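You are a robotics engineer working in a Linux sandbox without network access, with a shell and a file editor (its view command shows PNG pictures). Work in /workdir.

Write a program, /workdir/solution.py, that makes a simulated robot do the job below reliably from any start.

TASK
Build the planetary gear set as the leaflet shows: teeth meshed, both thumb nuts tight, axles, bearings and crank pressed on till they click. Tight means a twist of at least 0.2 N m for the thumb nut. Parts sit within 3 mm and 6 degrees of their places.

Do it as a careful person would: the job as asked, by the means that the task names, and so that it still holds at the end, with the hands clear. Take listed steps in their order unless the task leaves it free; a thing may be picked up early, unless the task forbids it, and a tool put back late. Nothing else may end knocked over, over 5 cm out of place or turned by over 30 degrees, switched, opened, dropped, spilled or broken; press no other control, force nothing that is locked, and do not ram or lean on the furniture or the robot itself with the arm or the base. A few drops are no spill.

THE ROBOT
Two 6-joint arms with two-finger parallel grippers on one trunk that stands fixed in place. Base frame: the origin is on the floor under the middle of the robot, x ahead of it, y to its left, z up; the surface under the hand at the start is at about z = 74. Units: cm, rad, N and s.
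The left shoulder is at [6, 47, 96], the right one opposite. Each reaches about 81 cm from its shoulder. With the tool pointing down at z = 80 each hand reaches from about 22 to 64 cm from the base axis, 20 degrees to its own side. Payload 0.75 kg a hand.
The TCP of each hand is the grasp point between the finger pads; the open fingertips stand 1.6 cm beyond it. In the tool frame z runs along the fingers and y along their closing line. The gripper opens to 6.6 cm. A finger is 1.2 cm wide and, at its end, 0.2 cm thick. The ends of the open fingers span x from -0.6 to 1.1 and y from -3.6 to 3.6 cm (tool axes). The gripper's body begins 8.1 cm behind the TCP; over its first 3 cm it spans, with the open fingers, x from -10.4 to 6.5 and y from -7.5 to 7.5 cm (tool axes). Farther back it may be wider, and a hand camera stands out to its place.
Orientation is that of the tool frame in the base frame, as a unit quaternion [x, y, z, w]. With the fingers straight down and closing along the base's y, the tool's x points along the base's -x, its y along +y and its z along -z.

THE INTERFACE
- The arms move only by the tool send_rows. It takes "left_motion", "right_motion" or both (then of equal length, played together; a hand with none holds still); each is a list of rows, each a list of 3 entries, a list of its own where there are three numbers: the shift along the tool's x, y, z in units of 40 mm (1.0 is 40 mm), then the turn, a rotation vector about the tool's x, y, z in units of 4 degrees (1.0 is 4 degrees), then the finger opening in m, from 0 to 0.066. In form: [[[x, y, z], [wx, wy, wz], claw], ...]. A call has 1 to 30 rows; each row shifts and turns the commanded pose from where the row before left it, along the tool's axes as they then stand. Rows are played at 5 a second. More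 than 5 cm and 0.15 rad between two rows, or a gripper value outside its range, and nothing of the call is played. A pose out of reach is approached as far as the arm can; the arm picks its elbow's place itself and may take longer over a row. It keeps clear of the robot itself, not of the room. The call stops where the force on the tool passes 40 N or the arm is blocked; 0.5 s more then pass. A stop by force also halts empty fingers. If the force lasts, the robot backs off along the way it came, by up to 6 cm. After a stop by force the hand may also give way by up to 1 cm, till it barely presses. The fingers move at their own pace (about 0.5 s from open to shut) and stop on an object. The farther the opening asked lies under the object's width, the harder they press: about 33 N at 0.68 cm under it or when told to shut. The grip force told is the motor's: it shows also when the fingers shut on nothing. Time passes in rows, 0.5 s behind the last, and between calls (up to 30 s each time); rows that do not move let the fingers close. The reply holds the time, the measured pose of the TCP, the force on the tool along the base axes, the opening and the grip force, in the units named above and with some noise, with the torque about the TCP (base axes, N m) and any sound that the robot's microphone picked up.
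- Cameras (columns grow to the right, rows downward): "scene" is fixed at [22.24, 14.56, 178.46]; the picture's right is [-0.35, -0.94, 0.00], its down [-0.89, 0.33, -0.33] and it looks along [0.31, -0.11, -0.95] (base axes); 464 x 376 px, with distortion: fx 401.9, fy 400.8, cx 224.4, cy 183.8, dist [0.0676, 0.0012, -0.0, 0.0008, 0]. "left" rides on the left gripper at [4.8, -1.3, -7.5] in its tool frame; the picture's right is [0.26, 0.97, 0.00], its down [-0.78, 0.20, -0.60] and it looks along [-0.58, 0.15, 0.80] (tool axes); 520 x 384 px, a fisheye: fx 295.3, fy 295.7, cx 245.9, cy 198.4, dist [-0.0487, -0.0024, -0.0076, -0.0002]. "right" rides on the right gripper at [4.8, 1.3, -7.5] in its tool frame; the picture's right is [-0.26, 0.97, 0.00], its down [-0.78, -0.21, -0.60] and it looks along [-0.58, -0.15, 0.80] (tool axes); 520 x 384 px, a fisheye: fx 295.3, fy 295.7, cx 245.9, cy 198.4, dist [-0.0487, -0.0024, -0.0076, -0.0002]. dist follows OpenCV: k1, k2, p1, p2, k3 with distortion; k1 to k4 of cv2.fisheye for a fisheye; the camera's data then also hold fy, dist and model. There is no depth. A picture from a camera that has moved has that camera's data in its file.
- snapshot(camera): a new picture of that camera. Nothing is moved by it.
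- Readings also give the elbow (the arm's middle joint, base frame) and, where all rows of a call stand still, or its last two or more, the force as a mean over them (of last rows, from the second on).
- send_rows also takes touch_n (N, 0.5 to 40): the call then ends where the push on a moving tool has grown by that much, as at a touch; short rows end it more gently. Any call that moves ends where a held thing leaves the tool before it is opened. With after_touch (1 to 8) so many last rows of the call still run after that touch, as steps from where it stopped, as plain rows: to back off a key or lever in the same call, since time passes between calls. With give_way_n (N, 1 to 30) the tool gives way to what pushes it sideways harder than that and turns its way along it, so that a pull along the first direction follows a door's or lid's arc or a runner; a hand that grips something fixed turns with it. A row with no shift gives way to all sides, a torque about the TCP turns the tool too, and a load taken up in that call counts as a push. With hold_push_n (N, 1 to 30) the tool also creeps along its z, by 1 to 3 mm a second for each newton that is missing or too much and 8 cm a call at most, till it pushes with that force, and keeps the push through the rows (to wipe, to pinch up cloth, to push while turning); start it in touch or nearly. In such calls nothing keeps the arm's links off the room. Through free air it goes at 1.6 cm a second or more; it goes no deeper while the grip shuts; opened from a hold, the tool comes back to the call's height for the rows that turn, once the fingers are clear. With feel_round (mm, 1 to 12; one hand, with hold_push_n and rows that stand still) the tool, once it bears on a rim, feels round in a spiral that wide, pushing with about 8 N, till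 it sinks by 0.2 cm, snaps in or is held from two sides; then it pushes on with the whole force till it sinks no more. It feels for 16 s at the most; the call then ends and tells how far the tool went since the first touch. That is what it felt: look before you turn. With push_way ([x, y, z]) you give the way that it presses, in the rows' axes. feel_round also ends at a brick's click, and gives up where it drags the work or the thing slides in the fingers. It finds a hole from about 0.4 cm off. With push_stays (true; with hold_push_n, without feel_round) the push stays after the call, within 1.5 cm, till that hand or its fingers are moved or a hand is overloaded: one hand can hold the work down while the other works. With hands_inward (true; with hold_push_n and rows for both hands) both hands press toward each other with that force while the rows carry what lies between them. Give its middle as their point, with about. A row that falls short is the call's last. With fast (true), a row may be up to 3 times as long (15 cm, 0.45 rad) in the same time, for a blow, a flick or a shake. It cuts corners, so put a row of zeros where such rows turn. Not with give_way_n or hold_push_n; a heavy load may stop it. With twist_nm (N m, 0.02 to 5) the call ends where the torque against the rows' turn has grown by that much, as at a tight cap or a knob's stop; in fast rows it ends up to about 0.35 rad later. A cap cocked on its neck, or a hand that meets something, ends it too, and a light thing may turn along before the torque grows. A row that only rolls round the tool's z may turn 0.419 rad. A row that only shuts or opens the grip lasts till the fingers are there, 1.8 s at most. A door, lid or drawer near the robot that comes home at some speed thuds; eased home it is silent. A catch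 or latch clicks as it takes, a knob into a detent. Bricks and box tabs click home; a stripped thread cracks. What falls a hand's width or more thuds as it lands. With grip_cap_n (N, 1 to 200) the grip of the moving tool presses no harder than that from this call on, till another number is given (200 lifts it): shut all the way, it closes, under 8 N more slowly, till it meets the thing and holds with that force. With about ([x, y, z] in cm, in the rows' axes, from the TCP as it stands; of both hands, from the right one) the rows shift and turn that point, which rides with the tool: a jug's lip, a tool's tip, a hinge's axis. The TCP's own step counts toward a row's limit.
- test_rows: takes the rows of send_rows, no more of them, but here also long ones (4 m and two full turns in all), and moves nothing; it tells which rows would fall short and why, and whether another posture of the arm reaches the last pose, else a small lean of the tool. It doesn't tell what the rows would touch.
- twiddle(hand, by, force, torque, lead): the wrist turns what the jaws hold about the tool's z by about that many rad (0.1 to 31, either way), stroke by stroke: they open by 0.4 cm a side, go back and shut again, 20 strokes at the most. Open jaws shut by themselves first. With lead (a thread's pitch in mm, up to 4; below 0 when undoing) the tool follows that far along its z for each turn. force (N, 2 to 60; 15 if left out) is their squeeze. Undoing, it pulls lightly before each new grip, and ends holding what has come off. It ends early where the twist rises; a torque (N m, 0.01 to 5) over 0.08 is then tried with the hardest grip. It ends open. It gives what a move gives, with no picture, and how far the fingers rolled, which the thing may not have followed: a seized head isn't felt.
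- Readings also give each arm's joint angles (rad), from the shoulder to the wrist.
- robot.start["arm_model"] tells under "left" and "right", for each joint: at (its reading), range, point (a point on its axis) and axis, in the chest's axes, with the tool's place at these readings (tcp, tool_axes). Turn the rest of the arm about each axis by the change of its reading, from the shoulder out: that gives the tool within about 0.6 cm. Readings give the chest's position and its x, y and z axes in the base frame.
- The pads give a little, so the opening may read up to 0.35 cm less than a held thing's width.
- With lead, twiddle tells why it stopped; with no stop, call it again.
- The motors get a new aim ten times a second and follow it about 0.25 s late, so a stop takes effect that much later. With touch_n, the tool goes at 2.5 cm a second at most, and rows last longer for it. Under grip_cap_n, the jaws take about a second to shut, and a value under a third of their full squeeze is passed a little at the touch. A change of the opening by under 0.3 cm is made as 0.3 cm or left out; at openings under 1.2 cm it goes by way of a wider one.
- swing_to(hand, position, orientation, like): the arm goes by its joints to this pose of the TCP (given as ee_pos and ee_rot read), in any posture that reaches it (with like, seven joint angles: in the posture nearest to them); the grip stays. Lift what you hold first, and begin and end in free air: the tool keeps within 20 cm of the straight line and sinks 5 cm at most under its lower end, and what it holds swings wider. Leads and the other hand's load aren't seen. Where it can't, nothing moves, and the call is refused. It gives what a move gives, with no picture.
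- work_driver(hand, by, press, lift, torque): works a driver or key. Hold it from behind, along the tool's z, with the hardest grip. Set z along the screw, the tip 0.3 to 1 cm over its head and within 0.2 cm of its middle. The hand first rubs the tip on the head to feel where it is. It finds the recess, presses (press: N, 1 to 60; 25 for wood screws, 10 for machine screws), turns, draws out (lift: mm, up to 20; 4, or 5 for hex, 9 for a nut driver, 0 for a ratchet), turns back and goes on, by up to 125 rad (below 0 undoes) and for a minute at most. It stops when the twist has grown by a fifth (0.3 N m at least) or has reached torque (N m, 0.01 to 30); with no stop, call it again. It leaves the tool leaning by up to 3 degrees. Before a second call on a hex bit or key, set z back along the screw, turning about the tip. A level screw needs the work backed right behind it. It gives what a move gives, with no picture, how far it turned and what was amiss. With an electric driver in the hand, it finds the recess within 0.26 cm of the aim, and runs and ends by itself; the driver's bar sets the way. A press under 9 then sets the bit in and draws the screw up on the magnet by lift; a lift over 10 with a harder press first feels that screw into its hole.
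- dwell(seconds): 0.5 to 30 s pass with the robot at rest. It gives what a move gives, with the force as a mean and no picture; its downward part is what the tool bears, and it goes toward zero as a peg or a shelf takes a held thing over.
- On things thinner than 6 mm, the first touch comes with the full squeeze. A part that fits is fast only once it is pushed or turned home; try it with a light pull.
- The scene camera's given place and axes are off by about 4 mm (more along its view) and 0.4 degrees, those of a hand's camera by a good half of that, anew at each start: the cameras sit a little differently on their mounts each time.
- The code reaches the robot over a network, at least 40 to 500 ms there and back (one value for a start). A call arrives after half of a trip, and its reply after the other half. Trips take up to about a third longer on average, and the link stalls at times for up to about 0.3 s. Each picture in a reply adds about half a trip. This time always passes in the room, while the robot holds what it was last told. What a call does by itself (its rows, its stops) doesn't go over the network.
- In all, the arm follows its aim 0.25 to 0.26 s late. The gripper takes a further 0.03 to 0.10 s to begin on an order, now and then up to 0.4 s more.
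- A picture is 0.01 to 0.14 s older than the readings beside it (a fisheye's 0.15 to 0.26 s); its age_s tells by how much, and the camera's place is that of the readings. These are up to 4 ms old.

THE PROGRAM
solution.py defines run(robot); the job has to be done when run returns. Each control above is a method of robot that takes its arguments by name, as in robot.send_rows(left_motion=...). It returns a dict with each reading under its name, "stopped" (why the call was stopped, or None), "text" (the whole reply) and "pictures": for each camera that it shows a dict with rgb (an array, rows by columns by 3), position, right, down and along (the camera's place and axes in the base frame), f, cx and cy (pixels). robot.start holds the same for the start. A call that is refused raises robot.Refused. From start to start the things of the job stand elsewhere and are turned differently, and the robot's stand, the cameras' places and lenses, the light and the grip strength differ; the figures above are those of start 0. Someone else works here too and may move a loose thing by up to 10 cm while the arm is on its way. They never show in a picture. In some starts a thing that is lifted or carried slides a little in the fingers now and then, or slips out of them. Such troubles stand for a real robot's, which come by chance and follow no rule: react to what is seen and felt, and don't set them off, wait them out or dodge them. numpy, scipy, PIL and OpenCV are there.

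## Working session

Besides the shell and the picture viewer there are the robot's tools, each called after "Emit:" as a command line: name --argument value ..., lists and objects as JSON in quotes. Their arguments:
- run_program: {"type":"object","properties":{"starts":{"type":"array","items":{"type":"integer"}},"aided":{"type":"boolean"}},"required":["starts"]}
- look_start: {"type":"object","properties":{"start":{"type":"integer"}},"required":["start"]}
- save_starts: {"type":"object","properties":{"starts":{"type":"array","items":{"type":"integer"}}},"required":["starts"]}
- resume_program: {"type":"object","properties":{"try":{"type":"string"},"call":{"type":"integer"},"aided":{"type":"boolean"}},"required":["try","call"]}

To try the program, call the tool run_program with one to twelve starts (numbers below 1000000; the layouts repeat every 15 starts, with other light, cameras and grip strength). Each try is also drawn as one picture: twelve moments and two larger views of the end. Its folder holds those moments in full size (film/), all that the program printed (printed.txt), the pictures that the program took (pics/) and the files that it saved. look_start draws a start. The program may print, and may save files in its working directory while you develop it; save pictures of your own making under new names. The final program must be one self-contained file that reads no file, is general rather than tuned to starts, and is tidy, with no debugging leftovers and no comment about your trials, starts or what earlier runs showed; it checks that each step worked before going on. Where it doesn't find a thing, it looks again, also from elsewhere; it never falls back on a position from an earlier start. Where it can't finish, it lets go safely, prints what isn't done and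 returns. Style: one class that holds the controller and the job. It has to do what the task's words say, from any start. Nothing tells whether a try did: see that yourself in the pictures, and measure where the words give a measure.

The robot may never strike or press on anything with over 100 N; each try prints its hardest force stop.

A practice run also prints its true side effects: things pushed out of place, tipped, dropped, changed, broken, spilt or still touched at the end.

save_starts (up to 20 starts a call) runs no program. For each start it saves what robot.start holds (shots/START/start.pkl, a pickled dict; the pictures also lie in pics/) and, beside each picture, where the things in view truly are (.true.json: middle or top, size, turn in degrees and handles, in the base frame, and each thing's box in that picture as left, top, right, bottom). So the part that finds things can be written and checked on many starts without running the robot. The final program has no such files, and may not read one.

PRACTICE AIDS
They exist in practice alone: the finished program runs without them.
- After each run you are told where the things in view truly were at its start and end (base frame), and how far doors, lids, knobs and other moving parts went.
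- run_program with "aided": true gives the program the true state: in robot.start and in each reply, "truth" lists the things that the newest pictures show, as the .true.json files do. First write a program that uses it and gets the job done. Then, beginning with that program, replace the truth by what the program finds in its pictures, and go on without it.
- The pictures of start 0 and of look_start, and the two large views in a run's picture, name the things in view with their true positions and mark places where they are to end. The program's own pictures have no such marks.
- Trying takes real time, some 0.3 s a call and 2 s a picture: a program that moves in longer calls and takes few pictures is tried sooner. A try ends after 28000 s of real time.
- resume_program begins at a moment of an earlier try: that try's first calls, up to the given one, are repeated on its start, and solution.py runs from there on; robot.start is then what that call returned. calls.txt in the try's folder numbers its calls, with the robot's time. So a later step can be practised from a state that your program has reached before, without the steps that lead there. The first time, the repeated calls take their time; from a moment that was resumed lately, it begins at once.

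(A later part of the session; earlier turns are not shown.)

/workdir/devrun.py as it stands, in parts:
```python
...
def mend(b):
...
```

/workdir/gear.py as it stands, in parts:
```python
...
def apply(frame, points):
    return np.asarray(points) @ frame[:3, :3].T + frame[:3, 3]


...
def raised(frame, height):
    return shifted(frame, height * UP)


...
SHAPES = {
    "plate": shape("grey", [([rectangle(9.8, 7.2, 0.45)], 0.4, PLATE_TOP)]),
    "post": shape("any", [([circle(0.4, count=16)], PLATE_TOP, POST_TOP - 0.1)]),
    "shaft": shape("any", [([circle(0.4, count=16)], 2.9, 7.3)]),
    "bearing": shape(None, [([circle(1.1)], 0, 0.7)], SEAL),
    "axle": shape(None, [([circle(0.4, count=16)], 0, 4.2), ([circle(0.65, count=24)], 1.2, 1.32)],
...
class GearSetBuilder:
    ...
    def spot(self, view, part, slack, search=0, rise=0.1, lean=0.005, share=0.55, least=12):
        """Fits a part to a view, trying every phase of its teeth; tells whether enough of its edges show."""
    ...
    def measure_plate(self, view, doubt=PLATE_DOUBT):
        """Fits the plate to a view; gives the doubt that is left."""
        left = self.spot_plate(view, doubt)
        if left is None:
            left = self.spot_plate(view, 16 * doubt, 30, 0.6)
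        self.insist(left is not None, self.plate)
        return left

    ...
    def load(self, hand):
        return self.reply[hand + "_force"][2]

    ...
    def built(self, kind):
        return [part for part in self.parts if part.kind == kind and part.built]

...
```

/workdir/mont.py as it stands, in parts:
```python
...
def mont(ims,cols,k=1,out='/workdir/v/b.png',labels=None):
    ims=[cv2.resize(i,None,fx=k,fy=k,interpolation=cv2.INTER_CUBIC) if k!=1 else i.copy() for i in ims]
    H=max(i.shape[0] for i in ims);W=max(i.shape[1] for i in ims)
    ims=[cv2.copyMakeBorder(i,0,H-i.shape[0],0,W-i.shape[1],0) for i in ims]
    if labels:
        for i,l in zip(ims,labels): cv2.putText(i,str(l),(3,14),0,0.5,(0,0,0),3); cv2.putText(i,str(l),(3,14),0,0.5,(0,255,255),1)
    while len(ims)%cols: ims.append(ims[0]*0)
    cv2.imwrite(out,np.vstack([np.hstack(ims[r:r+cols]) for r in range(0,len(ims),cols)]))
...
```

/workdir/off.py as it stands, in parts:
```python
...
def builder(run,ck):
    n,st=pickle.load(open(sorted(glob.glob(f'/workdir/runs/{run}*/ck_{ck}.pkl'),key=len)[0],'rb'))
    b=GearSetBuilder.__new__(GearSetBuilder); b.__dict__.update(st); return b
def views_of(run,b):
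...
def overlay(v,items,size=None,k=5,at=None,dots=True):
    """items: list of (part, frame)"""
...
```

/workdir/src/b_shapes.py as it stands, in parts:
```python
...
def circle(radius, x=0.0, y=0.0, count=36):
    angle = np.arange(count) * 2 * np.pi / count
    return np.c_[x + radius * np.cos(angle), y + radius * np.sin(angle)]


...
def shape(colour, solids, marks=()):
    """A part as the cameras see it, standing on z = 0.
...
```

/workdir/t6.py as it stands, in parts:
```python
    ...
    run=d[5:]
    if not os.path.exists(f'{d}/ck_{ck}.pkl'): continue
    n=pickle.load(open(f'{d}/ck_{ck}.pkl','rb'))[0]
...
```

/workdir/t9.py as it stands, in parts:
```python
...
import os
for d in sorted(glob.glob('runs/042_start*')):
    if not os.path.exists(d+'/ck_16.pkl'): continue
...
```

```bash
cd /workdir && cat > t13.py <<'E'
from off import *
np.set_printoptions(precision=0,suppress=True)
for d in sorted(glob.glob('runs/042_start*')):
    print(d)
    out=[]
    for ck in ['setup','site','0','4','5','9','13','14','15','16','17','18']:
        try: n,st=pickle.load(open(f'{d}/ck_{ck}.pkl','rb'))
        except Exception: continue
        out.append(f"{ck}:{np.round(1000*st['sag']['right']).astype(int).tolist()}".replace(' ',''))
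    print('  ',' '.join(out))
E
python3 t13.py; grep -c STOPPED runs/042_start*/say.txt
```

```text
runs/042_start30
   setup:[0,-14,7,-1,-5,1] site:[2,-8,-1,0,-1,-1] 0:[1,-15,8,8,-7,-3] 4:[1,-13,1,5,-3,-5] 5:[0,-14,7,4,-8,0] 9:[3,-13,6,5,-3,-3] 13:[1,-19,9,1,-11,2]
runs/042_start31
   setup:[0,-11,11,-2,-9,-5] site:[-3,-7,0,-2,2,-1] 0:[-2,-18,11,2,-6,-8] 4:[-4,-9,-1,8,-1,-9] 5:[-5,-12,7,3,0,-6] 9:[-2,-15,7,2,2,-6] 13:[-5,-18,5,5,7,-11] 14:[-3,-21,11,0,-2,-13] 15:[-1,-6,4,3,-7,33] 16:[-4,-13,6,2,-5,32] 17:[4,-9,21,-9,-6,43] 18:[5,-6,-1,-11,1,42]
runs/042_start33
   setup:[0,-18,-2,13,-5,-3] site:[0,-24,2,14,-1,-2] 0:[4,-27,6,14,-6,-7] 4:[7,-19,-1,13,-7,-5] 5:[3,-26,6,15,-4,-2] 9:[5,-21,0,17,-5,-9] 13:[3,-26,7,15,-15,-5] 14:[2,-29,16,14,-17,0] 15:[1,-3,-2,2,-4,26] 16:[2,-10,3,0,-1,33] 17:[9,-11,15,-9,-9,47] 18:[8,-17,21,-9,-14,43]
runs/042_start37
   setup:[2,-17,12,-4,-14,1] site:[-1,-13,10,-5,-7,-7] 0:[1,-19,5,-3,1,-5] 4:[-5,-17,-3,3,-3,-12] 5:[-1,-11,4,-4,-3,-6] 9:[-1,-4,-7,-1,1,-12] 13:[0,-14,-1,-4,-6,-14] 14:[-2,-16,2,-2,-5,-13] 15:[3,-1,-15,-6,9,29] 16:[-1,-4,-5,2,4,15] 17:[-1,-9,-1,-2,2,12] 18:[-2,-3,-4,-1,1,8]
runs/042_start39
   setup:[3,-19,15,-8,-8,-2] site:[0,-4,-6,0,4,1] 0:[-1,-15,9,-6,-2,1] 4:[1,-5,2,-2,-4,-1] 5:[3,-18,7,-5,-6,4] 9:[0,-7,-5,-7,3,-2] 13:[4,-12,-3,-5,-2,2] 14:[-2,-6,-3,11,3,-3] 15:[6,-3,-4,-2,1,23] 16:[3,-14,8,0,-4,34] 17:[6,-11,11,-4,-4,41] 18:[9,-10,7,-6,0,45]
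runs/042_start40
   setup:[1,-12,7,-3,-6,0] site:[4,-9,5,4,-4,-5] 0:[4,-19,16,2,-16,4] 4:[3,1,-3,0,-3,8] 5:[4,-17,17,1,-17,7] 9:[0,-4,1,4,-3,-7] 13:[0,-12,2,5,-2,-5] 14:[1,-9,-5,10,-1,-8] 15:[1,-7,-1,-3,2,30] 16:[-2,-10,1,4,-1,18] 17:[1,-13,8,0,-5,11] 18:[1,-11,15,3,-4,14]
runs/042_start42
   
runs/042_start48
   setup:[2,-9,3,-5,-9,-1] site:[-1,-9,3,0,-2,-1] 0:[-3,-20,19,-5,-18,4] 4:[-7,-5,10,-5,-13,0] 5:[-4,-18,19,-2,-19,6] 9:[-4,-14,16,-4,-16,4] 13:[-2,-16,13,-7,-10,7] 14:[-5,-21,17,-5,-14,4] 15:[0,0,-5,0,2,61] 16:[2,-1,-10,0,7,29] 17:[2,-3,1,-5,-5,26] 18:[3,3,-10,-5,4,33]
runs/042_start51
   setup:[2,-15,17,-3,-14,3] site:[2,-3,-11,3,3,1] 0:[1,-5,-11,4,5,10] 4:[0,-11,4,-1,0,-1] 5:[1,-20,1,1,-2,7] 9:[5,-16,2,2,-4,6] 13:[2,-27,11,-1,-10,7] 14:[3,-29,15,-4,-10,4] 15:[-1,-2,-9,2,1,19] 16:[-1,-13,7,4,1,38] 17:[3,-15,24,-4,-9,42] 18:[2,-19,24,-2,-14,40]
runs/042_start57
   setup:[0,-11,6,-4,-6,-1] site:[0,-7,2,-5,-5,4] 0:[2,-13,6,-1,-2,-2] 4:[-1,-4,7,14,-10,-13] 5:[-4,-9,7,1,-8,0] 9:[-8,-4,8,7,-11,-13] 13:[-7,-1,8,11,-15,-8] 14:[-3,-5,10,4,-15,-6] 15:[0,-5,-2,2,-2,29] 16:[4,-13,5,-2,-10,37] 17:[7,-8,0,-1,-10,38] 18:[6,-10,11,-4,-11,33]
runs/042_start63
   setup:[0,-14,10,-1,-11,3] site:[0,-12,6,-1,-3,0] 0:[2,-17,5,-4,-3,-1] 4:[-9,-7,-11,-2,0,-3] 5:[-5,-20,5,-11,-3,2] 9:[-3,-17,7,-12,-8,8]
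runs/042_start78
   setup:[1,-9,6,0,-6,0] site:[-4,-9,5,4,-1,1] 0:[-4,-16,13,5,-10,-8] 4:[0,-5,-2,0,-1,1] 5:[-4,-10,6,3,0,-7] 9:[-2,-11,12,1,-13,-5] 13:[-1,-15,18,3,-22,2] 14:[-1,-16,20,5,-19,-5] 15:[2,9,-17,-1,7,40] 16:[3,-5,-8,0,15,57] 17:[11,-8,4,-4,11,61] 18:[7,-11,6,-6,9,48]
runs/042_start30/say.txt:2
runs/042_start31/say.txt:2
runs/042_start33/say.txt:2
runs/042_start37/say.txt:2
runs/042_start39/say.txt:3
runs/042_start40/say.txt:2
runs/042_start42/say.txt:0
runs/042_start48/say.txt:7
runs/042_start51/say.txt:3
runs/042_start57/say.txt:2
runs/042_start63/say.txt:4
runs/042_start78/say.txt:3
```

```bash
cd /workdir && for s in 31 33 37 39 40 48 51 57 78; do echo "--- $s"; awk '/===== 19/{f=1} f' runs/042_start$s/say.txt | grep -v "^    rub\|spot\|held\|fetch\|gripped" | cut -c1-110 | head -14; done; cat t11.py; python3 t11.py 2>&1 | tail -15 | cut -c1-250
```

```text
--- 31
===== 19 knob 1254 2136
    peg -35.5 0.59963864 
    peg 3.0 0.36304015 
    entered knob True 
    slide [-0.1  0.3 -0.3] [-0.9 -0.2  3.2] 
    press 8 83.01 [-3.5 -2.7 10.1] False 
    press 14 82.93 [ 0.1  1.2 15.7] True heard: snap
    OFF knob [-0.7 -0.5 -2.6] 
CHECKPOINT 19 1307
DONE
--- 33
===== 19 knob 1241 2327
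    peg -35.0 0.5267499 
    peg -6.5 0.21984613 
    entered knob False 
    entered knob True 
    slide [-1.3 -0.2  1.4] [-2.3 -2.   1.4] 
    slide [-1.4 -0.2  1.3] [ 0.8 -0.3  2.7] 
    press 8 83.19 [-0.4 -0.7  7.4] False 
    press 14 83.15 [ 0.5  0.4 11.8] False 
    press 20 83.12 [-0.4  0.2 16.4] False 
    press 26 83.03 [ 0.3 -0.2 19.5] True heard: snap
    OFF knob [-0.2 -0.2 -6.7] 
CHECKPOINT 19 1334
DONE
--- 37
===== 19 knob 1246 2130
    peg 85.5 0.5038279 
    peg -2.0 0.38832366 
    entered knob True 
    slide [1.6 0.7 0.7] [2.1 0.1 1.8] 
    press 8 83.07 [-4.1 -1.9  8.5] False 
    press 14 83.03 [-2.  -1.1 13.6] False 
    press 20 82.88 [ 2.2  1.4 18.9] True heard: snap
    OFF knob [-1.   0.7  0.4] 
CHECKPOINT 19 1293
DONE
--- 39
===== 19 knob 1206 2148
    peg -6.5 0.54949236 
    peg 4.0 0.29049775 
    entered knob True 
    slide [-1.  -0.7  0.6] [1.8 0.6 6.1] 
    press 8 83.06 [ 4.3  2.5 12.1] False 
    press 14 83.03 [ 3.4  2.2 16.9] False 
    press 20 82.94 [ 1.4 -0.3 17.4] True heard: snap
    OFF knob [-0.2 -0.1 -2.6] 
CHECKPOINT 19 1251
DONE
--- 40
===== 19 knob 1205 2235
    peg -39.5 0.4746787 
    peg 0.0 0.39673877 
    entered knob True 
    slide [ 0.5 -0.2  0.9] [-2.2 -2.4  3. ] 
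    press 8 83.07 [0.  0.2 9.7] False 
    press 14 83.05 [-0.8  0.2 13. ] False 
    press 20 83.02 [ 0.4  0.  17.6] False 
    press 8 85.96 [-1.  -0.9  6.7] False 
    press 14 85.95 [-0.6 -0.7 11. ] False 
    press 20 85.92 [ 2.4  0.6 19.6] False 
    press 26 85.82 [-2.6 -2.3 19.8] True heard: snap
    pressed [ 0.9 -0.9  0.3] 0.0 
    OFF knob [-0.2  0.   0.4] 
--- 48
===== 19 knob 1341 2395
    peg -33.5 0.43209195 
    peg 3.5 0.2769856 
    entered knob True 
    slide [0.4 0.3 1.7] [1.  0.7 1.8] 
    slide [0.1 0.5 0.7] [0.7 0.2 5.9] 
    press 8 83.1 [ 1.4  0.7 10.3] False 
    sought knob [ 44.9 -22.   75. ] 0.87 
    checked knob 0.82 [ 46.2 -21.1  83.3] [-0.  0. 10.] 
    entered knob True 
    slide [-1.2 -1.6 -0.3] [-0.4 -0.3  0. ] 
    press 8 82.89 [ 0.9  0.1 10. ] False 
    press 14 82.88 [ 2.4  1.7 15. ] False 
    press 20 82.88 [ 0.1  1.3 17.3] False 
--- 51
===== 19 knob 1287 2065
    peg -63.0 0.4454288 
    peg -0.5 0.31213102 
    entered knob True 
    slide [1.1 0.6 1.1] [ 0.8 -0.1  2.1] 
    press 8 83.1 [ 0.5 -0.1  9.5] False 
    press 14 83.06 [-2.7 -1.4 15. ] False 
    press 20 83.03 [-3.7 -3.3 19.2] False 
    press 8 86.03 [0.7 0.8 6.7] False 
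    press 14 86.01 [-1.1  0.9 10.2] False 
    press 20 86.0 [ 1.9  1.4 15.2] False 
    press 26 85.98 [-1.2 -1.  17.7] False 
    press 32 85.97 [-0.5  0.4 22.5] False 
    press 38 85.96 [ 1.4  0.9 25.9] False 
--- 57
===== 19 knob 1297 2306
    peg 7.5 0.56458676 
    peg 1.0 0.3623228 
    entered knob True 
    slide [-0.8 -0.8 -0.6] [-2.5 -2.2  1.8] 
    press 8 83.02 [-1.7 -2.4  8.8] False 
    press 14 83.02 [ 1.4 -0.6 15.1] False 
    press 20 83.0 [-1.9 -1.4 18.1] False 
    press 8 86.02 [0.8 0.3 5.9] False 
    press 14 85.99 [-1.1 -1.1 11.3] False 
    press 20 85.99 [ 0.4 -0.2 17.7] False 
    press 26 85.98 [ 2.   1.9 21.7] False 
    press 32 85.89 [ 0.9  0.4 26.1] True heard: snap
    pressed [ 1.3 -1.4  0.2] 0.0 
--- 78
===== 19 knob 1274 2211
    peg -37.0 0.5941829 
    peg 1.5 0.22607115 
    entered knob False 
    entered knob False 
    entered knob False 
    MISHAP the knob doesn't go onto its seat 
    entered knob True 
    slide [0.4 0.4 1.9] [-1.1 -0.3  1. ] 
    slide [ 0.5 -0.1  0.9] [-0.9 -1.   2.1] 
    press 8 83.06 [ 0.4 -0.5  9.1] False 
    press 14 83.04 [ 0.1 -0.3 15.7] False 
    press 20 83.02 [ 0.2  0.  17.2] False 
    press 8 85.98 [-0.3 -0.1  5. ] False 
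import glob,pickle,collections
for d in sorted(glob.glob('runs/04[12]_start*')):
    f=open(d+'/log.pkl','rb'); c=collections.Counter()
    while True:
        try: name,n,kw,r=pickle.load(f)
        except EOFError: break
        if isinstance(r,dict) and r.get('heard'): c[repr(r['heard'])]+=1
    print(d,dict(c))
runs/041_start6 {"'snap'": 8}
runs/041_start7 {"'snap'": 6}
runs/041_start8 {"'snap'": 8}
runs/042_start30 {"'snap'": 5}
runs/042_start31 {"'snap'": 8}
runs/042_start33 {"'snap'": 8}
runs/042_start37 {"'snap'": 8}
runs/042_start39 {"'snap'": 8}
runs/042_start40 {"'snap'": 8}
runs/042_start42 {}
runs/042_start48 {"'snap'": 8, "'pop'": 1}
runs/042_start51 {"'snap'": 8}
runs/042_start57 {"'snap'": 8}
runs/042_start63 {"'snap'": 5, "'thud'": 1, "'thud, thud'": 1}
runs/042_start78 {"'snap'": 8}
```

```bash
cd /workdir && for s in 30 31 33 37 39 40 48 51 57 78; do echo "--- $s"; awk '/===== 14/{f=1} /===== 15/{f=0} f' runs/042_start$s/say.txt | grep "slide\|press\|OFF" | cut -c1-70 | tail -9 | tr '\n' ';' | sed 's/  */ /g'; echo; done; cat t5.py
```

```text
--- 30
 pressed [0.7 0.3 6. ] 1.36 ; press 8 80.84 [ 0.4 -0.9 19.1] False ; press 14 80.83 [-2.5 -1.9 20.7] False ; press 20 80.82 [-2. -1.2 24.2] False ; press 26 80.81 [ 0.1 0.9 33.1] False ; press 32 80.78 [ 1. 0. 36.8] False ; press 38 80.78 [-1.5 -1. 38. ] False ; press 44 80.83 [-2. -0.8 3.1] False stops so far: 1, the hardest; pressed [2.1 0.5 5.8] 1.39 stops so far: 1, the hardest at 45 N;
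--- 31
 slide [-0.4 0.9 9.1] [ 0.1 -0.4 1.7] ; slide [0.7 1.6 2.3] [-1.2 -0.5 5.7] ; slide [1.3 1.7 2. ] [-0.6 -0.7 6.6] ; press 8 80.35 [ 0.8 -0.5 6.2] False ; press 14 80.32 [ 0.2 0.2 13.8] False ; press 20 80.31 [ 0. -0.5 18.9] False ; press 26 80.22 [-0.9 -0.1 20.1] True heard: snap; pressed [ 0.4 -0.1 3.1] 1.34 ; OFF bearing [-0.2 -0.4 -0. ] ;
--- 33
 slide [ 0.6 -0.9 12.1] [1.2 1. 0.8] ; slide [ 1.1 -0.1 2.5] [1. 0.8 4.6] ; slide [ 1. -0.4 2.1] [-1.5 -0.4 6.3] ; press 8 80.34 [ 0.8 -0.3 4.3] False ; press 14 80.31 [-0.8 -0.5 12.4] False ; press 20 80.2 [ 2.3 0.4 17.3] True heard: snap; pressed [-3. -1.2 -0.4] 1.34 ; OFF bearing [ 0.2 -0.2 -0.3] ;
--- 37
 slide [-0.8 -1.3 2.4] [ 0.5 -0.2 4.6] ; slide [-1.4 -1.7 2.2] [2.4 2. 6. ] ; press 8 80.35 [2.4 1.9 7.9] False ; press 14 80.32 [ 2.3 0.8 14.6] False ; press 20 80.3 [ 0.4 -1.6 18.7] False ; press 26 80.26 [ 1. 0.2 22. ] False ; press 32 80.19 [ 1.8 0.8 26.7] True heard: snap; pressed [-3.4 -2.9 -0.5] 1.41 ; OFF bearing [ 0.2 -0.4 0.2] ;
--- 39
 slide [0.2 1.3 2.6] [0.7 0. 4.3] ; slide [-0.6 0.7 1.9] [-1.2 -0.8 3.2] ; slide [-1.7 -0.2 -0.7] [ 0.6 -0.8 2.3] ; press 8 80.35 [-0.2 -0.4 6.5] False ; press 14 80.34 [ 2.4 1. 12.7] False ; press 20 80.32 [ 0.4 0.9 16.1] False ; press 26 80.24 [ 2.4 0.7 19.1] True heard: snap; pressed [-2. -1.3 0.4] 1.35 ; OFF bearing [ 0.3 -0.4 -0. ] ;
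--- 40
 slide [ 0.2 0.9 12.7] [1.1 1.9 1.5] ; slide [0.9 1.5 3.2] [ 0.7 -0.3 6.1] ; slide [0.8 1.5 3.1] [1.4 2.5 7.6] ; press 8 80.32 [3. 1.5 6.9] False ; press 14 80.3 [ 3.2 2.4 12.7] False ; press 20 80.28 [ 2.5 2.7 18.8] False ; press 26 80.17 [ 3.5 3.5 22.5] True heard: snap; pressed [-1.1 -0.5 -0.7] 1.34 ; OFF bearing [-0.7 -0.2 -0.5] ;
--- 48
 slide [1.9 2. 3. ] [ 0.4 -0.1 1.1] ; slide [1. 1.3 2.2] [0.6 0.3 0.1] ; slide [1.4 1.2 0.4] [3. 1. 1.8] ; press 8 80.35 [1.5 1.6 6.3] False ; press 14 80.34 [-1.5 -0.7 14.1] False ; press 20 80.32 [-0.7 0.9 16.4] False ; press 26 80.2 [-0.2 -0.1 18.8] True heard: snap; pressed [-1.4 -2.7 1.6] 1.36 ; OFF bearing [ 0.3 -0.5 0.2] ;
--- 51
 slide [-1. -0. 10.2] [ 0. -0.5 1.1] ; slide [0.9 0.5 1.3] [-2.1 -0.7 0.6] ; slide [-0.7 0.6 -1.4] [2.8 1.8 4.1] ; press 8 80.41 [2.2 0.9 4.5] False ; press 14 80.37 [ 3.6 2.4 13.8] False ; press 20 80.36 [ 0.8 1.3 18.2] False ; press 26 80.29 [ 0.8 1.3 19.3] True heard: snap; pressed [-0.8 -0.1 -0.8] 1.34 ; OFF bearing [-0.4 -0.1 -0.8] ;
--- 57
 slide [2.4 1.1 3.4] [0.1 0.4 4.7] ; slide [2.4 1.1 3.3] [-1.8 -1.6 7. ] ; press 8 80.34 [ 0.4 -0.8 5.1] False ; press 14 80.33 [-1.1 -1.3 12.6] False ; press 20 80.32 [ 1.6 0.9 18.5] False ; press 26 80.31 [ 3.9 3.3 22.3] False ; press 32 80.23 [ 3.8 1.1 26.9] True heard: snap; pressed [-1.3 -0.9 0.4] 1.33 ; OFF bearing [-0.4 -0.2 -0.4] ;
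--- 78
 slide [-0. -0.8 12.3] [ 0.5 -0.1 0.8] ; slide [ 1. -0.4 1.5] [0.9 0.3 2.6] ; slide [-0.4 -1.2 0.2] [0.4 0.6 2.3] ; press 8 80.34 [0.5 0.7 4.5] False ; press 14 80.31 [ 1.2 0.5 13.6] False ; press 20 80.19 [-0.4 -0.3 17.2] True heard: snap; pressed [2.6 1.7 1.5] 1.34 ; OFF bearing [-0.1 -0.2 -0.4] ;
from off import *
import sys
ims=[]
for run,ck,calls in (('042_start63','10',[940]),('042_start63','12',[1009,1073]),('042_start31','10',[0]),('042_start33','10',[0]),('042_start30','10',[0])):
    for c in calls:
        b=builder(run,ck); b.trace=lambda *a:None
        n=pickle.load(open(f'runs/{run}/ck_{ck}.pkl','rb'))[0]
        V=[v for v in views_of(run,b) if v.__defaults__[3]==(c or n)]
        v=V[0](); b.measure_plate(v)
        sun=b.built('sun')[0]
        ims.append(overlay(v,[(SHAPES['sun'],sun.frame),(SHAPES['shaft'],sun.frame)],size=70,at=apply(sun.frame,[0,0,4])))
mont(ims,3,1)
```

```bash
cd /workdir && awk '/===== 19/{f=1} f' runs/042_start48/say.txt | grep -v "^    rub" | cut -c1-130 | sed -n 8,60p; python3 - <<'E'
from devrun import *
for name,n,kw,r in load('042_start48'):
    if n>1340 and isinstance(r,dict) and (r.get('heard') or r.get('stopped')): print(n,r.get('heard'),r['right_ee_pos'],r['right_gripper_width'],r['right_force'],r['stopped'])
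E
```

```text
    spot knob 1.0 83 [ 0.5  0.2 -0.8] [-0.1 -0.1 -0. ] 
    gripped knob [1.7 0.6 0.3] 1.44 12.0 
    spot plate 0.74 147 [ 1.1 -1.2 -0.4] [ 0.1 -0.4 -0.3] [0.2 0.2 0.4] 
    held knob 0.98 50 [ 0.3 -0.1 -0.5] [-0.5  0.   0. ] 0.96 47 [ 0.1 -0.2  0.2] [-0.6  0.9  0. ] 1.0 47 [-0.1 -0.2  0.7] [-0.7  1
    entered knob True 
    slide [0.4 0.3 1.7] [1.  0.7 1.8] 
    slide [0.1 0.5 0.7] [0.7 0.2 5.9] 
    press 8 83.1 [ 1.4  0.7 10.3] False 
    STOPPED stopped in row 5 (right hand): the held thing left the tool; the commanded pose is now the measured one stopped in row
    MISHAP the knob slipped out of the fingers stopped in row 5 (right hand): the held thing left the tool; the commanded pose is 
    sought knob [ 44.9 -22.   75. ] 0.87 
    checked knob 0.82 [ 46.2 -21.1  83.3] [-0.  0. 10.] 
    fetch knob 7.98 
    spot knob 0.88 64 [ 0.2  0.2 -0.2] [-0.1 -0.  -0. ] 
    spot knob 0.87 68 [ 0.3  0.1 -2.2] [ 0.2 -0.2  0. ] 
    gripped knob [ 1.   1.5 -0.8] 1.44 0.0 
    spot plate 0.75 148 [-1.8 -0.8 -0.5] [0.  0.2 0.3] [0.2 0.1 0.6] 
    held knob 0.96 43 [-0.4  0.3  0.2] [-2.2  1.   0. ] 0.98 46 [-0.8  0.2  1.2] [-2.3  1.3  0. ] 0.96 44 [-1.1  0.1  2.1] [-2.2  
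    entered knob True 
    slide [-1.2 -1.6 -0.3] [-0.4 -0.3  0. ] 
    press 8 82.89 [ 0.9  0.1 10. ] False 
    press 14 82.88 [ 2.4  1.7 15. ] False 
    press 20 82.88 [ 0.1  1.3 17.3] False 
    spot plate 0.7 145 [-0.1 -0.3 -0.7] [ 0.1  0.3 -0.1] [0.2 0.1 0.6] 
    press 8 85.88 [1.  0.2 5.5] False 
    press 14 85.85 [-0.2  1.7 11.6] False 
    press 20 85.83 [ 2.1  0.8 17.9] False 
    press 26 85.82 [ 0.7 -0.2 22.9] False 
    press 32 85.81 [ 0.5 -0.1 27.1] False 
    press 38 85.8 [ 0.4 -0.4 33.9] False 
    pressed [ 2.9 -1.5  0.7] 0.0 
    spot plate 0.73 153 [-0.1  0.1 -0.7] [ 0.1  0.4 -0. ] [0.2 0.1 0.6] 
    press 8 85.88 [1.9 1.1 7.9] False 
    press 14 85.84 [ 3.   2.2 14.7] False 
    press 20 85.82 [ 2.2  0.8 18.1] False 
    press 26 85.82 [ 2.8  0.  22.4] False 
    press 32 85.81 [ 1.9  0.9 26.2] False 
    press 38 85.78 [ 2.4  1.6 30.1] False 
    press 44 85.77 [ 1.4  0.6 35.1] False 
    press 50 85.76 [ 2.2  0.5 39. ] False 
    STOPPED stopped in row 2 (right hand): the force on the tool passed its limit at 41 N (the readings are from after the stop); 
    press 56 85.9 [ 0.3 -0.6  0.8] False heard: pop | stops so far: 1, the hardest at 41 N | stopped in row 2 (right hand): the fo
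    pressed [ 0.9 -2.9  0.8] 0.0 stops so far: 1, the hardest at 41 N
    MISHAP the knob hasn't clicked stops so far: 1, the hardest at 41 N
    sought knob [ 45.7 -21.8  75. ] 0.86 stops so far: 1, the hardest at 41 N
    checked knob 0.85 [ 45.4 -22.1  83.1] [-0.1 -0.  10. ] stops so far: 1, the hardest at 41 N
    fetch knob 7.98 stops so far: 1, the hardest at 41 N
    spot knob 0.9 64 [ 0.2  0.2 -0.6] [-0.2 -0.1 -0. ] 
    spot knob 0.82 64 [ 0.5  0.4 -0.5] [ 0.2  0.2 -0. ] 
    gripped knob [ 0.   0.6 -0.2] 1.44 0.0 stops so far: 1, the hardest at 41 N
    spot plate 0.73 141 [-0.1  0.  -0.6] [0.2 0.3 0.1] [0.2 0.1 0.5] 
    held knob 0.98 44 [ 0. -0.  1.] [-1.3 -0.5 -0. ] 0.95 42 [-0.3 -0.1  2. ] [-1.3 -0.1 -0. ] 0.93 40 [-0.7 -0.2  3. ] [-1.6  0.3
    entered knob True stops so far: 1, the hardest at 41 N
1381 None [44.76, -21.91, 85.33] 0.0 [0.6, 0.0, 0.5] stopped in row 5 (right hand): the held thing left the tool; the commanded pose is now the measured one
1459 pop [46.19, -21.67, 87.62] 0.0 [0.3, -0.6, 0.8] stopped in row 2 (right hand): the force on the tool passed its limit at 41 N (the readings are from after the stop); the commanded pose is now the measured one
1503 snap [46.38, -21.32, 86.4] 1.44 [-1.8, -0.9, 24.0] None
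```

```bash
cd /workdir && cat > t14.py <<'E'
from off import *
import sys
ims=[]
S=SHAPES['sun']
forms={'plain':S,'top':shape("red",S['solids'],[(circle(0.37,count=16),7.35,"any")]),
 'hub':shape("red",S['solids'][1:],[(circle(0.37,count=16),7.35,"any")])}
for d in sorted(glob.glob('runs/042_start*'))+sorted(glob.glob('runs/041_start*')):
    run=d[5:]
    try: n=pickle.load(open(f'runs/{run}/ck_10.pkl','rb'))[0]
    except Exception: continue
    b=builder(run,'10'); b.trace=lambda *a:None; mend(b)
    V=[v for v in views_of(run,b) if v.__defaults__[3]<=n]
    if not V: continue
    v=V[-1](); b.measure_plate(v)
    sun=b.built('sun')[0]; base=sun.frame.copy(); line=run+' '
    for name,form in forms.items():
        SHAPES['sun']=form
        for dz in (0,0.5):
            rec=[]; b.trace=lambda *a:rec.append(a)
            sun.frame=raised(base,dz); b.spot(v,sun,0.04,6,rise=0.15,share=0)
            line+=f'| {name[0]}{dz} {rec[0][2]:.2f} {rec[0][3]:3d} z{10*(sun.frame[2,3]-base[2,3]):5.1f} '
    SHAPES['sun']=S; sun.frame=base
    print(line)
    if run[-2:] in('63','31','33','30','40','57'): ims.append(overlay(v,[(forms['top'],sun.frame)],size=75,at=apply(sun.frame,[0,0,4])))
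mont(ims,3,1)
E
python3 t14.py
```

```text
042_start30 | p0 0.57  36 z -0.6 | p0.5 0.55  36 z  0.8 | t0 0.65  48 z -0.4 | t0.5 0.63  47 z  0.7 | h0 0.41  24 z -0.6 | h0.5 0.27  15 z  4.7 
042_start31 | p0 0.62  37 z -1.0 | p0.5 0.63  39 z  0.3 | t0 0.71  54 z -0.2 | t0.5 0.70  52 z  0.8 | h0 0.41  26 z  0.0 | h0.5 0.42  27 z  1.3 
042_start33 | p0 0.69  40 z -0.5 | p0.5 0.66  38 z  1.1 | t0 0.72  49 z -0.4 | t0.5 0.69  47 z  0.9 | h0 0.40  24 z -0.3 | h0.5 0.42  25 z  0.9 
042_start37 | p0 0.62  40 z -0.8 | p0.5 0.58  37 z  0.5 | t0 0.65  52 z -0.2 | t0.5 0.66  51 z  1.1 | h0 0.36  22 z  0.2 | h0.5 0.32  18 z  4.4 
042_start39 | p0 0.65  41 z -0.7 | p0.5 0.66  41 z  0.5 | t0 0.67  51 z -0.2 | t0.5 0.72  54 z  0.8 | h0 0.48  30 z -0.2 | h0.5 0.44  27 z  1.0 
042_start40 | p0 0.64  38 z -0.4 | p0.5 0.64  39 z  1.1 | t0 0.69  52 z  0.1 | t0.5 0.70  53 z  1.3 | h0 0.52  33 z -0.0 | h0.5 0.49  30 z  1.4 
042_start48 | p0 0.62  39 z -0.5 | p0.5 0.60  38 z  0.9 | t0 0.71  55 z -0.3 | t0.5 0.68  52 z  1.0 | h0 0.45  29 z -0.2 | h0.5 0.25  16 z  1.0 
042_start51 | p0 0.62  31 z -0.4 | p0.5 0.60  43 z  1.2 | t0 0.67  43 z -0.2 | t0.5 0.65  55 z  0.9 | h0 0.39  24 z -0.2 | h0.5 0.25  14 z  4.5 
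042_start57 | p0 0.61  37 z -0.5 | p0.5 0.59  35 z  0.8 | t0 0.66  49 z -0.1 | t0.5 0.66  48 z  1.0 | h0 0.38  23 z  0.0 | h0.5 0.38  23 z  1.4 
042_start63 | p0 0.58  36 z  1.1 | p0.5 0.57  36 z  2.6 | t0 0.67  49 z  1.9 | t0.5 0.65  49 z  3.0 | h0 0.26  16 z  1.8 | h0.5 0.22  11 z  5.0 
042_start78 | p0 0.63  39 z -0.5 | p0.5 0.64  41 z  0.9 | t0 0.69  52 z -0.2 | t0.5 0.68  52 z  0.8 | h0 0.41  25 z -0.3 | h0.5 0.31  15 z 12.3 
041_start11 | p0 0.67  40 z -1.1 | p0.5 0.64  39 z  0.2 | t0 0.71  52 z -0.3 | t0.5 0.72  51 z  0.7 | h0 0.35  21 z  0.1 | h0.5 0.37  22 z  1.0 
041_start12 | p0 0.62  40 z -0.7 | p0.5 0.65  40 z  0.7 | t0 0.70  54 z -0.1 | t0.5 0.70  54 z  1.0 | h0 0.53  34 z -0.0 | h0.5 0.52  33 z  1.2 
041_start14 | p0 0.64  42 z -0.5 | p0.5 0.62  40 z  1.0 | t0 0.70  58 z -0.1 | t0.5 0.69  56 z  1.1 | h0 0.52  33 z -0.1 | h0.5 0.43  27 z  1.2 
041_start2 | p0 0.60  38 z -0.3 | p0.5 0.60  38 z  1.3 | t0 0.68  52 z -0.0 | t0.5 0.69  53 z  1.2 | h0 0.44  27 z -0.1 | h0.5 0.29  14 z 10.5 
041_start20 | p0 0.63  40 z -0.2 | p0.5 0.64  42 z  0.9 | t0 0.66  51 z -0.0 | t0.5 0.68  52 z  1.1 | h0 0.23  13 z  0.2 | h0.5 0.22  11 z  5.0 
041_start3 | p0 0.72  43 z -0.7 | p0.5 0.71  45 z  0.6 | t0 0.78  61 z -0.3 | t0.5 0.77  61 z  0.9 | h0 0.39  25 z -0.2 | h0.5 0.38  24 z  1.0 
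041_start4 | p0 0.58  28 z -1.6 | p0.5 0.57  37 z -0.2 | t0 0.64  39 z -1.2 | t0.5 0.58  45 z  0.0 | h0 0.49  28 z -1.0 | h0.5 0.25  13 z  5.3 
041_start6 | p0 0.64  38 z -1.2 | p0.5 0.67  44 z  0.4 | t0 0.70  51 z -0.7 | t0.5 0.67  56 z  0.6 | h0 0.15   9 z  0.0 | h0.5 0.30  16 z  6.6 
041_start7 | p0 0.65  41 z -0.6 | p0.5 0.64  41 z  0.9 | t0 0.71  54 z -0.5 | t0.5 0.71  53 z  0.7 | h0 0.44  27 z -0.6 | h0.5 0.32  18 z  4.0 
041_start8 | p0 0.57  35 z -1.0 | p0.5 0.60  35 z  0.9 | t0 0.69  53 z  0.1 | t0.5 0.65  50 z  1.2 | h0 0.33  21 z  0.2 | h0.5 0.29  17 z  4.0 
```

View /workdir/v/b.png

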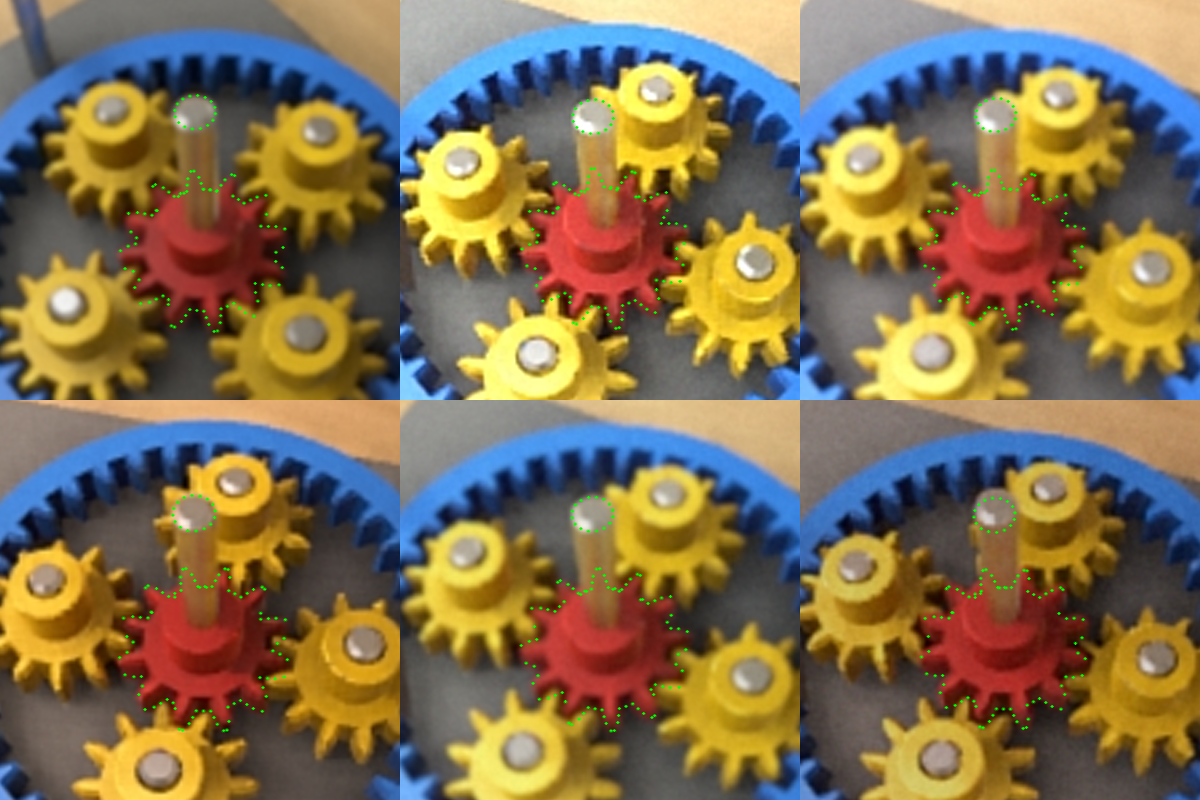

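```bash
cd /workdir && for s in 63 31 40; do echo "--- $s"; awk '/===== 10/{f=1} /===== 11/{f=0} f' runs/042_start$s/say.txt | grep "rub\|entered\|slide\|OFF\|held\|gripped" | cut -c1-130; done; cat runs/04[12]_start*/say.txt | grep "OFF" | tr -d '[]' | awk '{k=$2; z=$5; n[k]++; if(!(k in lo)||z<lo[k])lo[k]=z; if(!(k in hi)||z>hi[k])hi[k]=z} END{for(k in n)print k,n[k],lo[k],hi[k]}'
```

```text
--- 63
    gripped sun [ 1.2 -0.2  1.7] 1.64 16.0 stops so far: 1, the hardest at 40 N
    held sun 0.6 27 [-0.5  0.   0.1] [ 0.2 -0.6  0.4] 0.63 27 [-0.3 -0.1  0.5] [0.7 0.  0.5] 0.27 12 [ 2.3 -0.1  5.2] [-0.1  0.2 -
    rub [-0.3  0.3  3.6] [-0.2  0.1 -0. ] [-2.4 -2.6  5.1] stops so far: 1, the hardest at 40 N
    rub [-0.4 -0.2  3.4] [-0.1  0.2  0. ] [-4.  -3.4  5. ] stops so far: 1, the hardest at 40 N
    rub [-0.2 -0.4  3.3] [-0.   0.1 -0.1] [-4.3 -3.8  5.5] stops so far: 1, the hardest at 40 N
    rub [-0.  -0.5  3.1] [-0.2 -0.   0.3] [-6.6 -5.5  8.3] stops so far: 1, the hardest at 40 N
    rub [-0.4 -0.4  3. ] [-0.2  0.1 -0. ] [-4.  -3.8  4.7] stops so far: 1, the hardest at 40 N
    rub [-0.1 -0.4  2.9] [-0.  0.  0.] [-6.8 -5.3  8.2] stops so far: 1, the hardest at 40 N
    rub [-0.1 -0.3  2.8] [-0.   0.1 -0.3] [-6.9 -6.1  8.2] stops so far: 1, the hardest at 40 N
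    rub [ 0.  -0.5  2.8] [-0.1 -0.1 -0. ] [-6.2 -6.3  9.1] stops so far: 1, the hardest at 40 N
    rub [-0.2 -0.4  2.8] [-0.   0.1 -0.1] [-5.3 -4.2  7.3] stops so far: 1, the hardest at 40 N
    rub [-0.9  0.9  0.6] [-0.2  0.2 -0.1] [-3.2 -2.7  0.7] stops so far: 1, the hardest at 40 N
    rub [-0.3  0.7 -0.6] [-0.  -0.1  0.2] [-4.1 -3.2  2.3] stops so far: 1, the hardest at 40 N
    rub [-0.   0.1 -2.2] [-0.  -0.1  0.5] [-4.6 -3.8  4.4] stops so far: 1, the hardest at 40 N
    entered sun True stops so far: 1, the hardest at 40 N
    OFF sun [0.3 0.1 1.3] stops so far: 1, the hardest at 40 N
--- 31
    gripped sun [-0.3 -0.4 -0.1] 1.63 8.0 
    held sun 0.72 36 [-0.1 -0.   0.4] [0.4 0.4 0.2] 0.73 37 [-0.2 -0.1  0.6] [0.5 0.4 0.2] 0.73 38 [-0.4 -0.1  0.9] [0.6 0.1 0.2] 
    rub [-1.7  1.2  3.6] [ 0.1 -0.1 -0.2] [0.7 0.6 2.4] 
    rub [-1.7  0.2 -0.5] [ 0.4 -0.1  0.3] [-2.6 -2.7  1.1] 
    rub [ 0.1 -0.8 -1. ] [ 0.3 -0.4 -0.5] [-1.5 -0.9  1.5] 
    rub [ 0.2 -0.2 -1.5] [ 0.3 -0.5  0.2] [-4.1 -3.4  5.7] 
    rub [-1.4  0.1 -4.2] [ 0.  -0.1  0.3] [-1.4 -1.8  1.6] 
    entered sun True 
    OFF sun [ 0.  -0.1 -1.2] 
--- 40
    gripped sun [-0.6 -0.5  2.2] 1.63 8.0 
    held sun 0.73 38 [-0.1 -0.1  0.5] [ 0.4  0.5 -0.3] 0.71 37 [-0.2 -0.1  0.9] [ 0.3  0.6 -0.3] 0.69 36 [-0.3 -0.1  1.1] [ 0.2  0
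    rub [-3.1 -0.9  0.6] [-0.6  0.7 -0.1] [-3.2 -2.2  1.2] 
    rub [-0.4 -0.1 -2.4] [-0.3  0.2 -0.1] [-1.7 -0.8  1. ] 
    entered sun True 
    OFF sun [ 0.2 -0.1 -0.3] 
nut 31 -1.5 0.4
ring 22 0.5 0.9
bearing 39 -1.5 1.3
knob 14 -6.7 2.4
crank 14 -2.4 -1.2
bridge 18 -0.6 1.5
sun 21 -2. 1.3
planet 84 0.2 2.4
collar 15 -1.1 1.5
sleeve 41 -0.8 2.4
```

```bash
cd /workdir && for d in runs/04[12]_start*; do awk '/===== 10/{f=1} /===== 11/{f=0} f' $d/say.txt | grep "rub\|slide" | tail -3 | cut -c1-80 | tr -d '[]' | awk -v d=$d '{printf "%s z=%s F=%s; ", $1,$4,$NF} END{print d}'; done
```

```text
runs/041_start1
rub z=-1.6 F=1.4; rub z=-2. F=9.8; rub z=-2.5 F=7.7; runs/041_start11
rub z=1.7 F=0.1; rub z=-0.3 F=1.; rub z=-2.5 F=0.7; runs/041_start12
rub z=0.5 F=the; rub z=0.1 F=hardes; rub z=-2.7 F=the; runs/041_start14
rub z=1.6 F=0.1; rub z=-2.9 F=-0.3; runs/041_start2
rub z=-1.5 F=7.6; rub z=-1.7 F=7.7; rub z=-4.4 F=1.; runs/041_start20
rub z=-1.4 F=1.4; rub z=-1.5 F=7.4; rub z=-2.4 F=5.2; runs/041_start3
rub z=2.6 F=0.7; rub z=-0.2 F=0.1; rub z=-2.6 F=1.8; runs/041_start4
rub z=3.8 F=1.; rub z=1.5 F=0.6; rub z=-3. F=-1.1; runs/041_start6
rub z=1. F=1.3; rub z=-0.8 F=2.2; rub z=-2. F=0.4; runs/041_start7
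rub z=-1.6 F=5.6; rub z=-1.7 F=4.5; rub z=-2.5 F=2.3; runs/041_start8
rub z=-1.9 F=6.8; rub z=-2. F=6.2; rub z=-2.1 F=5.8; runs/042_start30
rub z=-1. F=1.5; rub z=-1.5 F=5.7; rub z=-4.2 F=1.6; runs/042_start31
rub z=0.8 F=1.5; rub z=-0.6 F=1.1; rub z=-2.7 F=2.7; runs/042_start33
rub z=1.4 F=1.7; rub z=-3.1 F=1.7; runs/042_start37
rub z=1.3 F=1.; rub z=0. F=1.4; rub z=-2.7 F=1.1; runs/042_start39
rub z=0.6 F=1.2; rub z=-2.4 F=1.; runs/042_start40
runs/042_start42
rub z=1.7 F=1.1; rub z=-0.8 F=1.1; rub z=-3.6 F=1.3; runs/042_start48
rub z=0.4 F=0.5; rub z=-1.5 F=0.6; rub z=-3.5 F=3.2; runs/042_start51
rub z=-0.5 F=1.8; rub z=-1.9 F=6.7; rub z=-3.2 F=-0.3; runs/042_start57
rub z=0.6 F=the; rub z=-0.6 F=the; rub z=-2.2 F=the; runs/042_start63
rub z=-0.8 F=6.2; rub z=-1.6 F=6.3; rub z=-2.2 F=2.9; runs/042_start78
```

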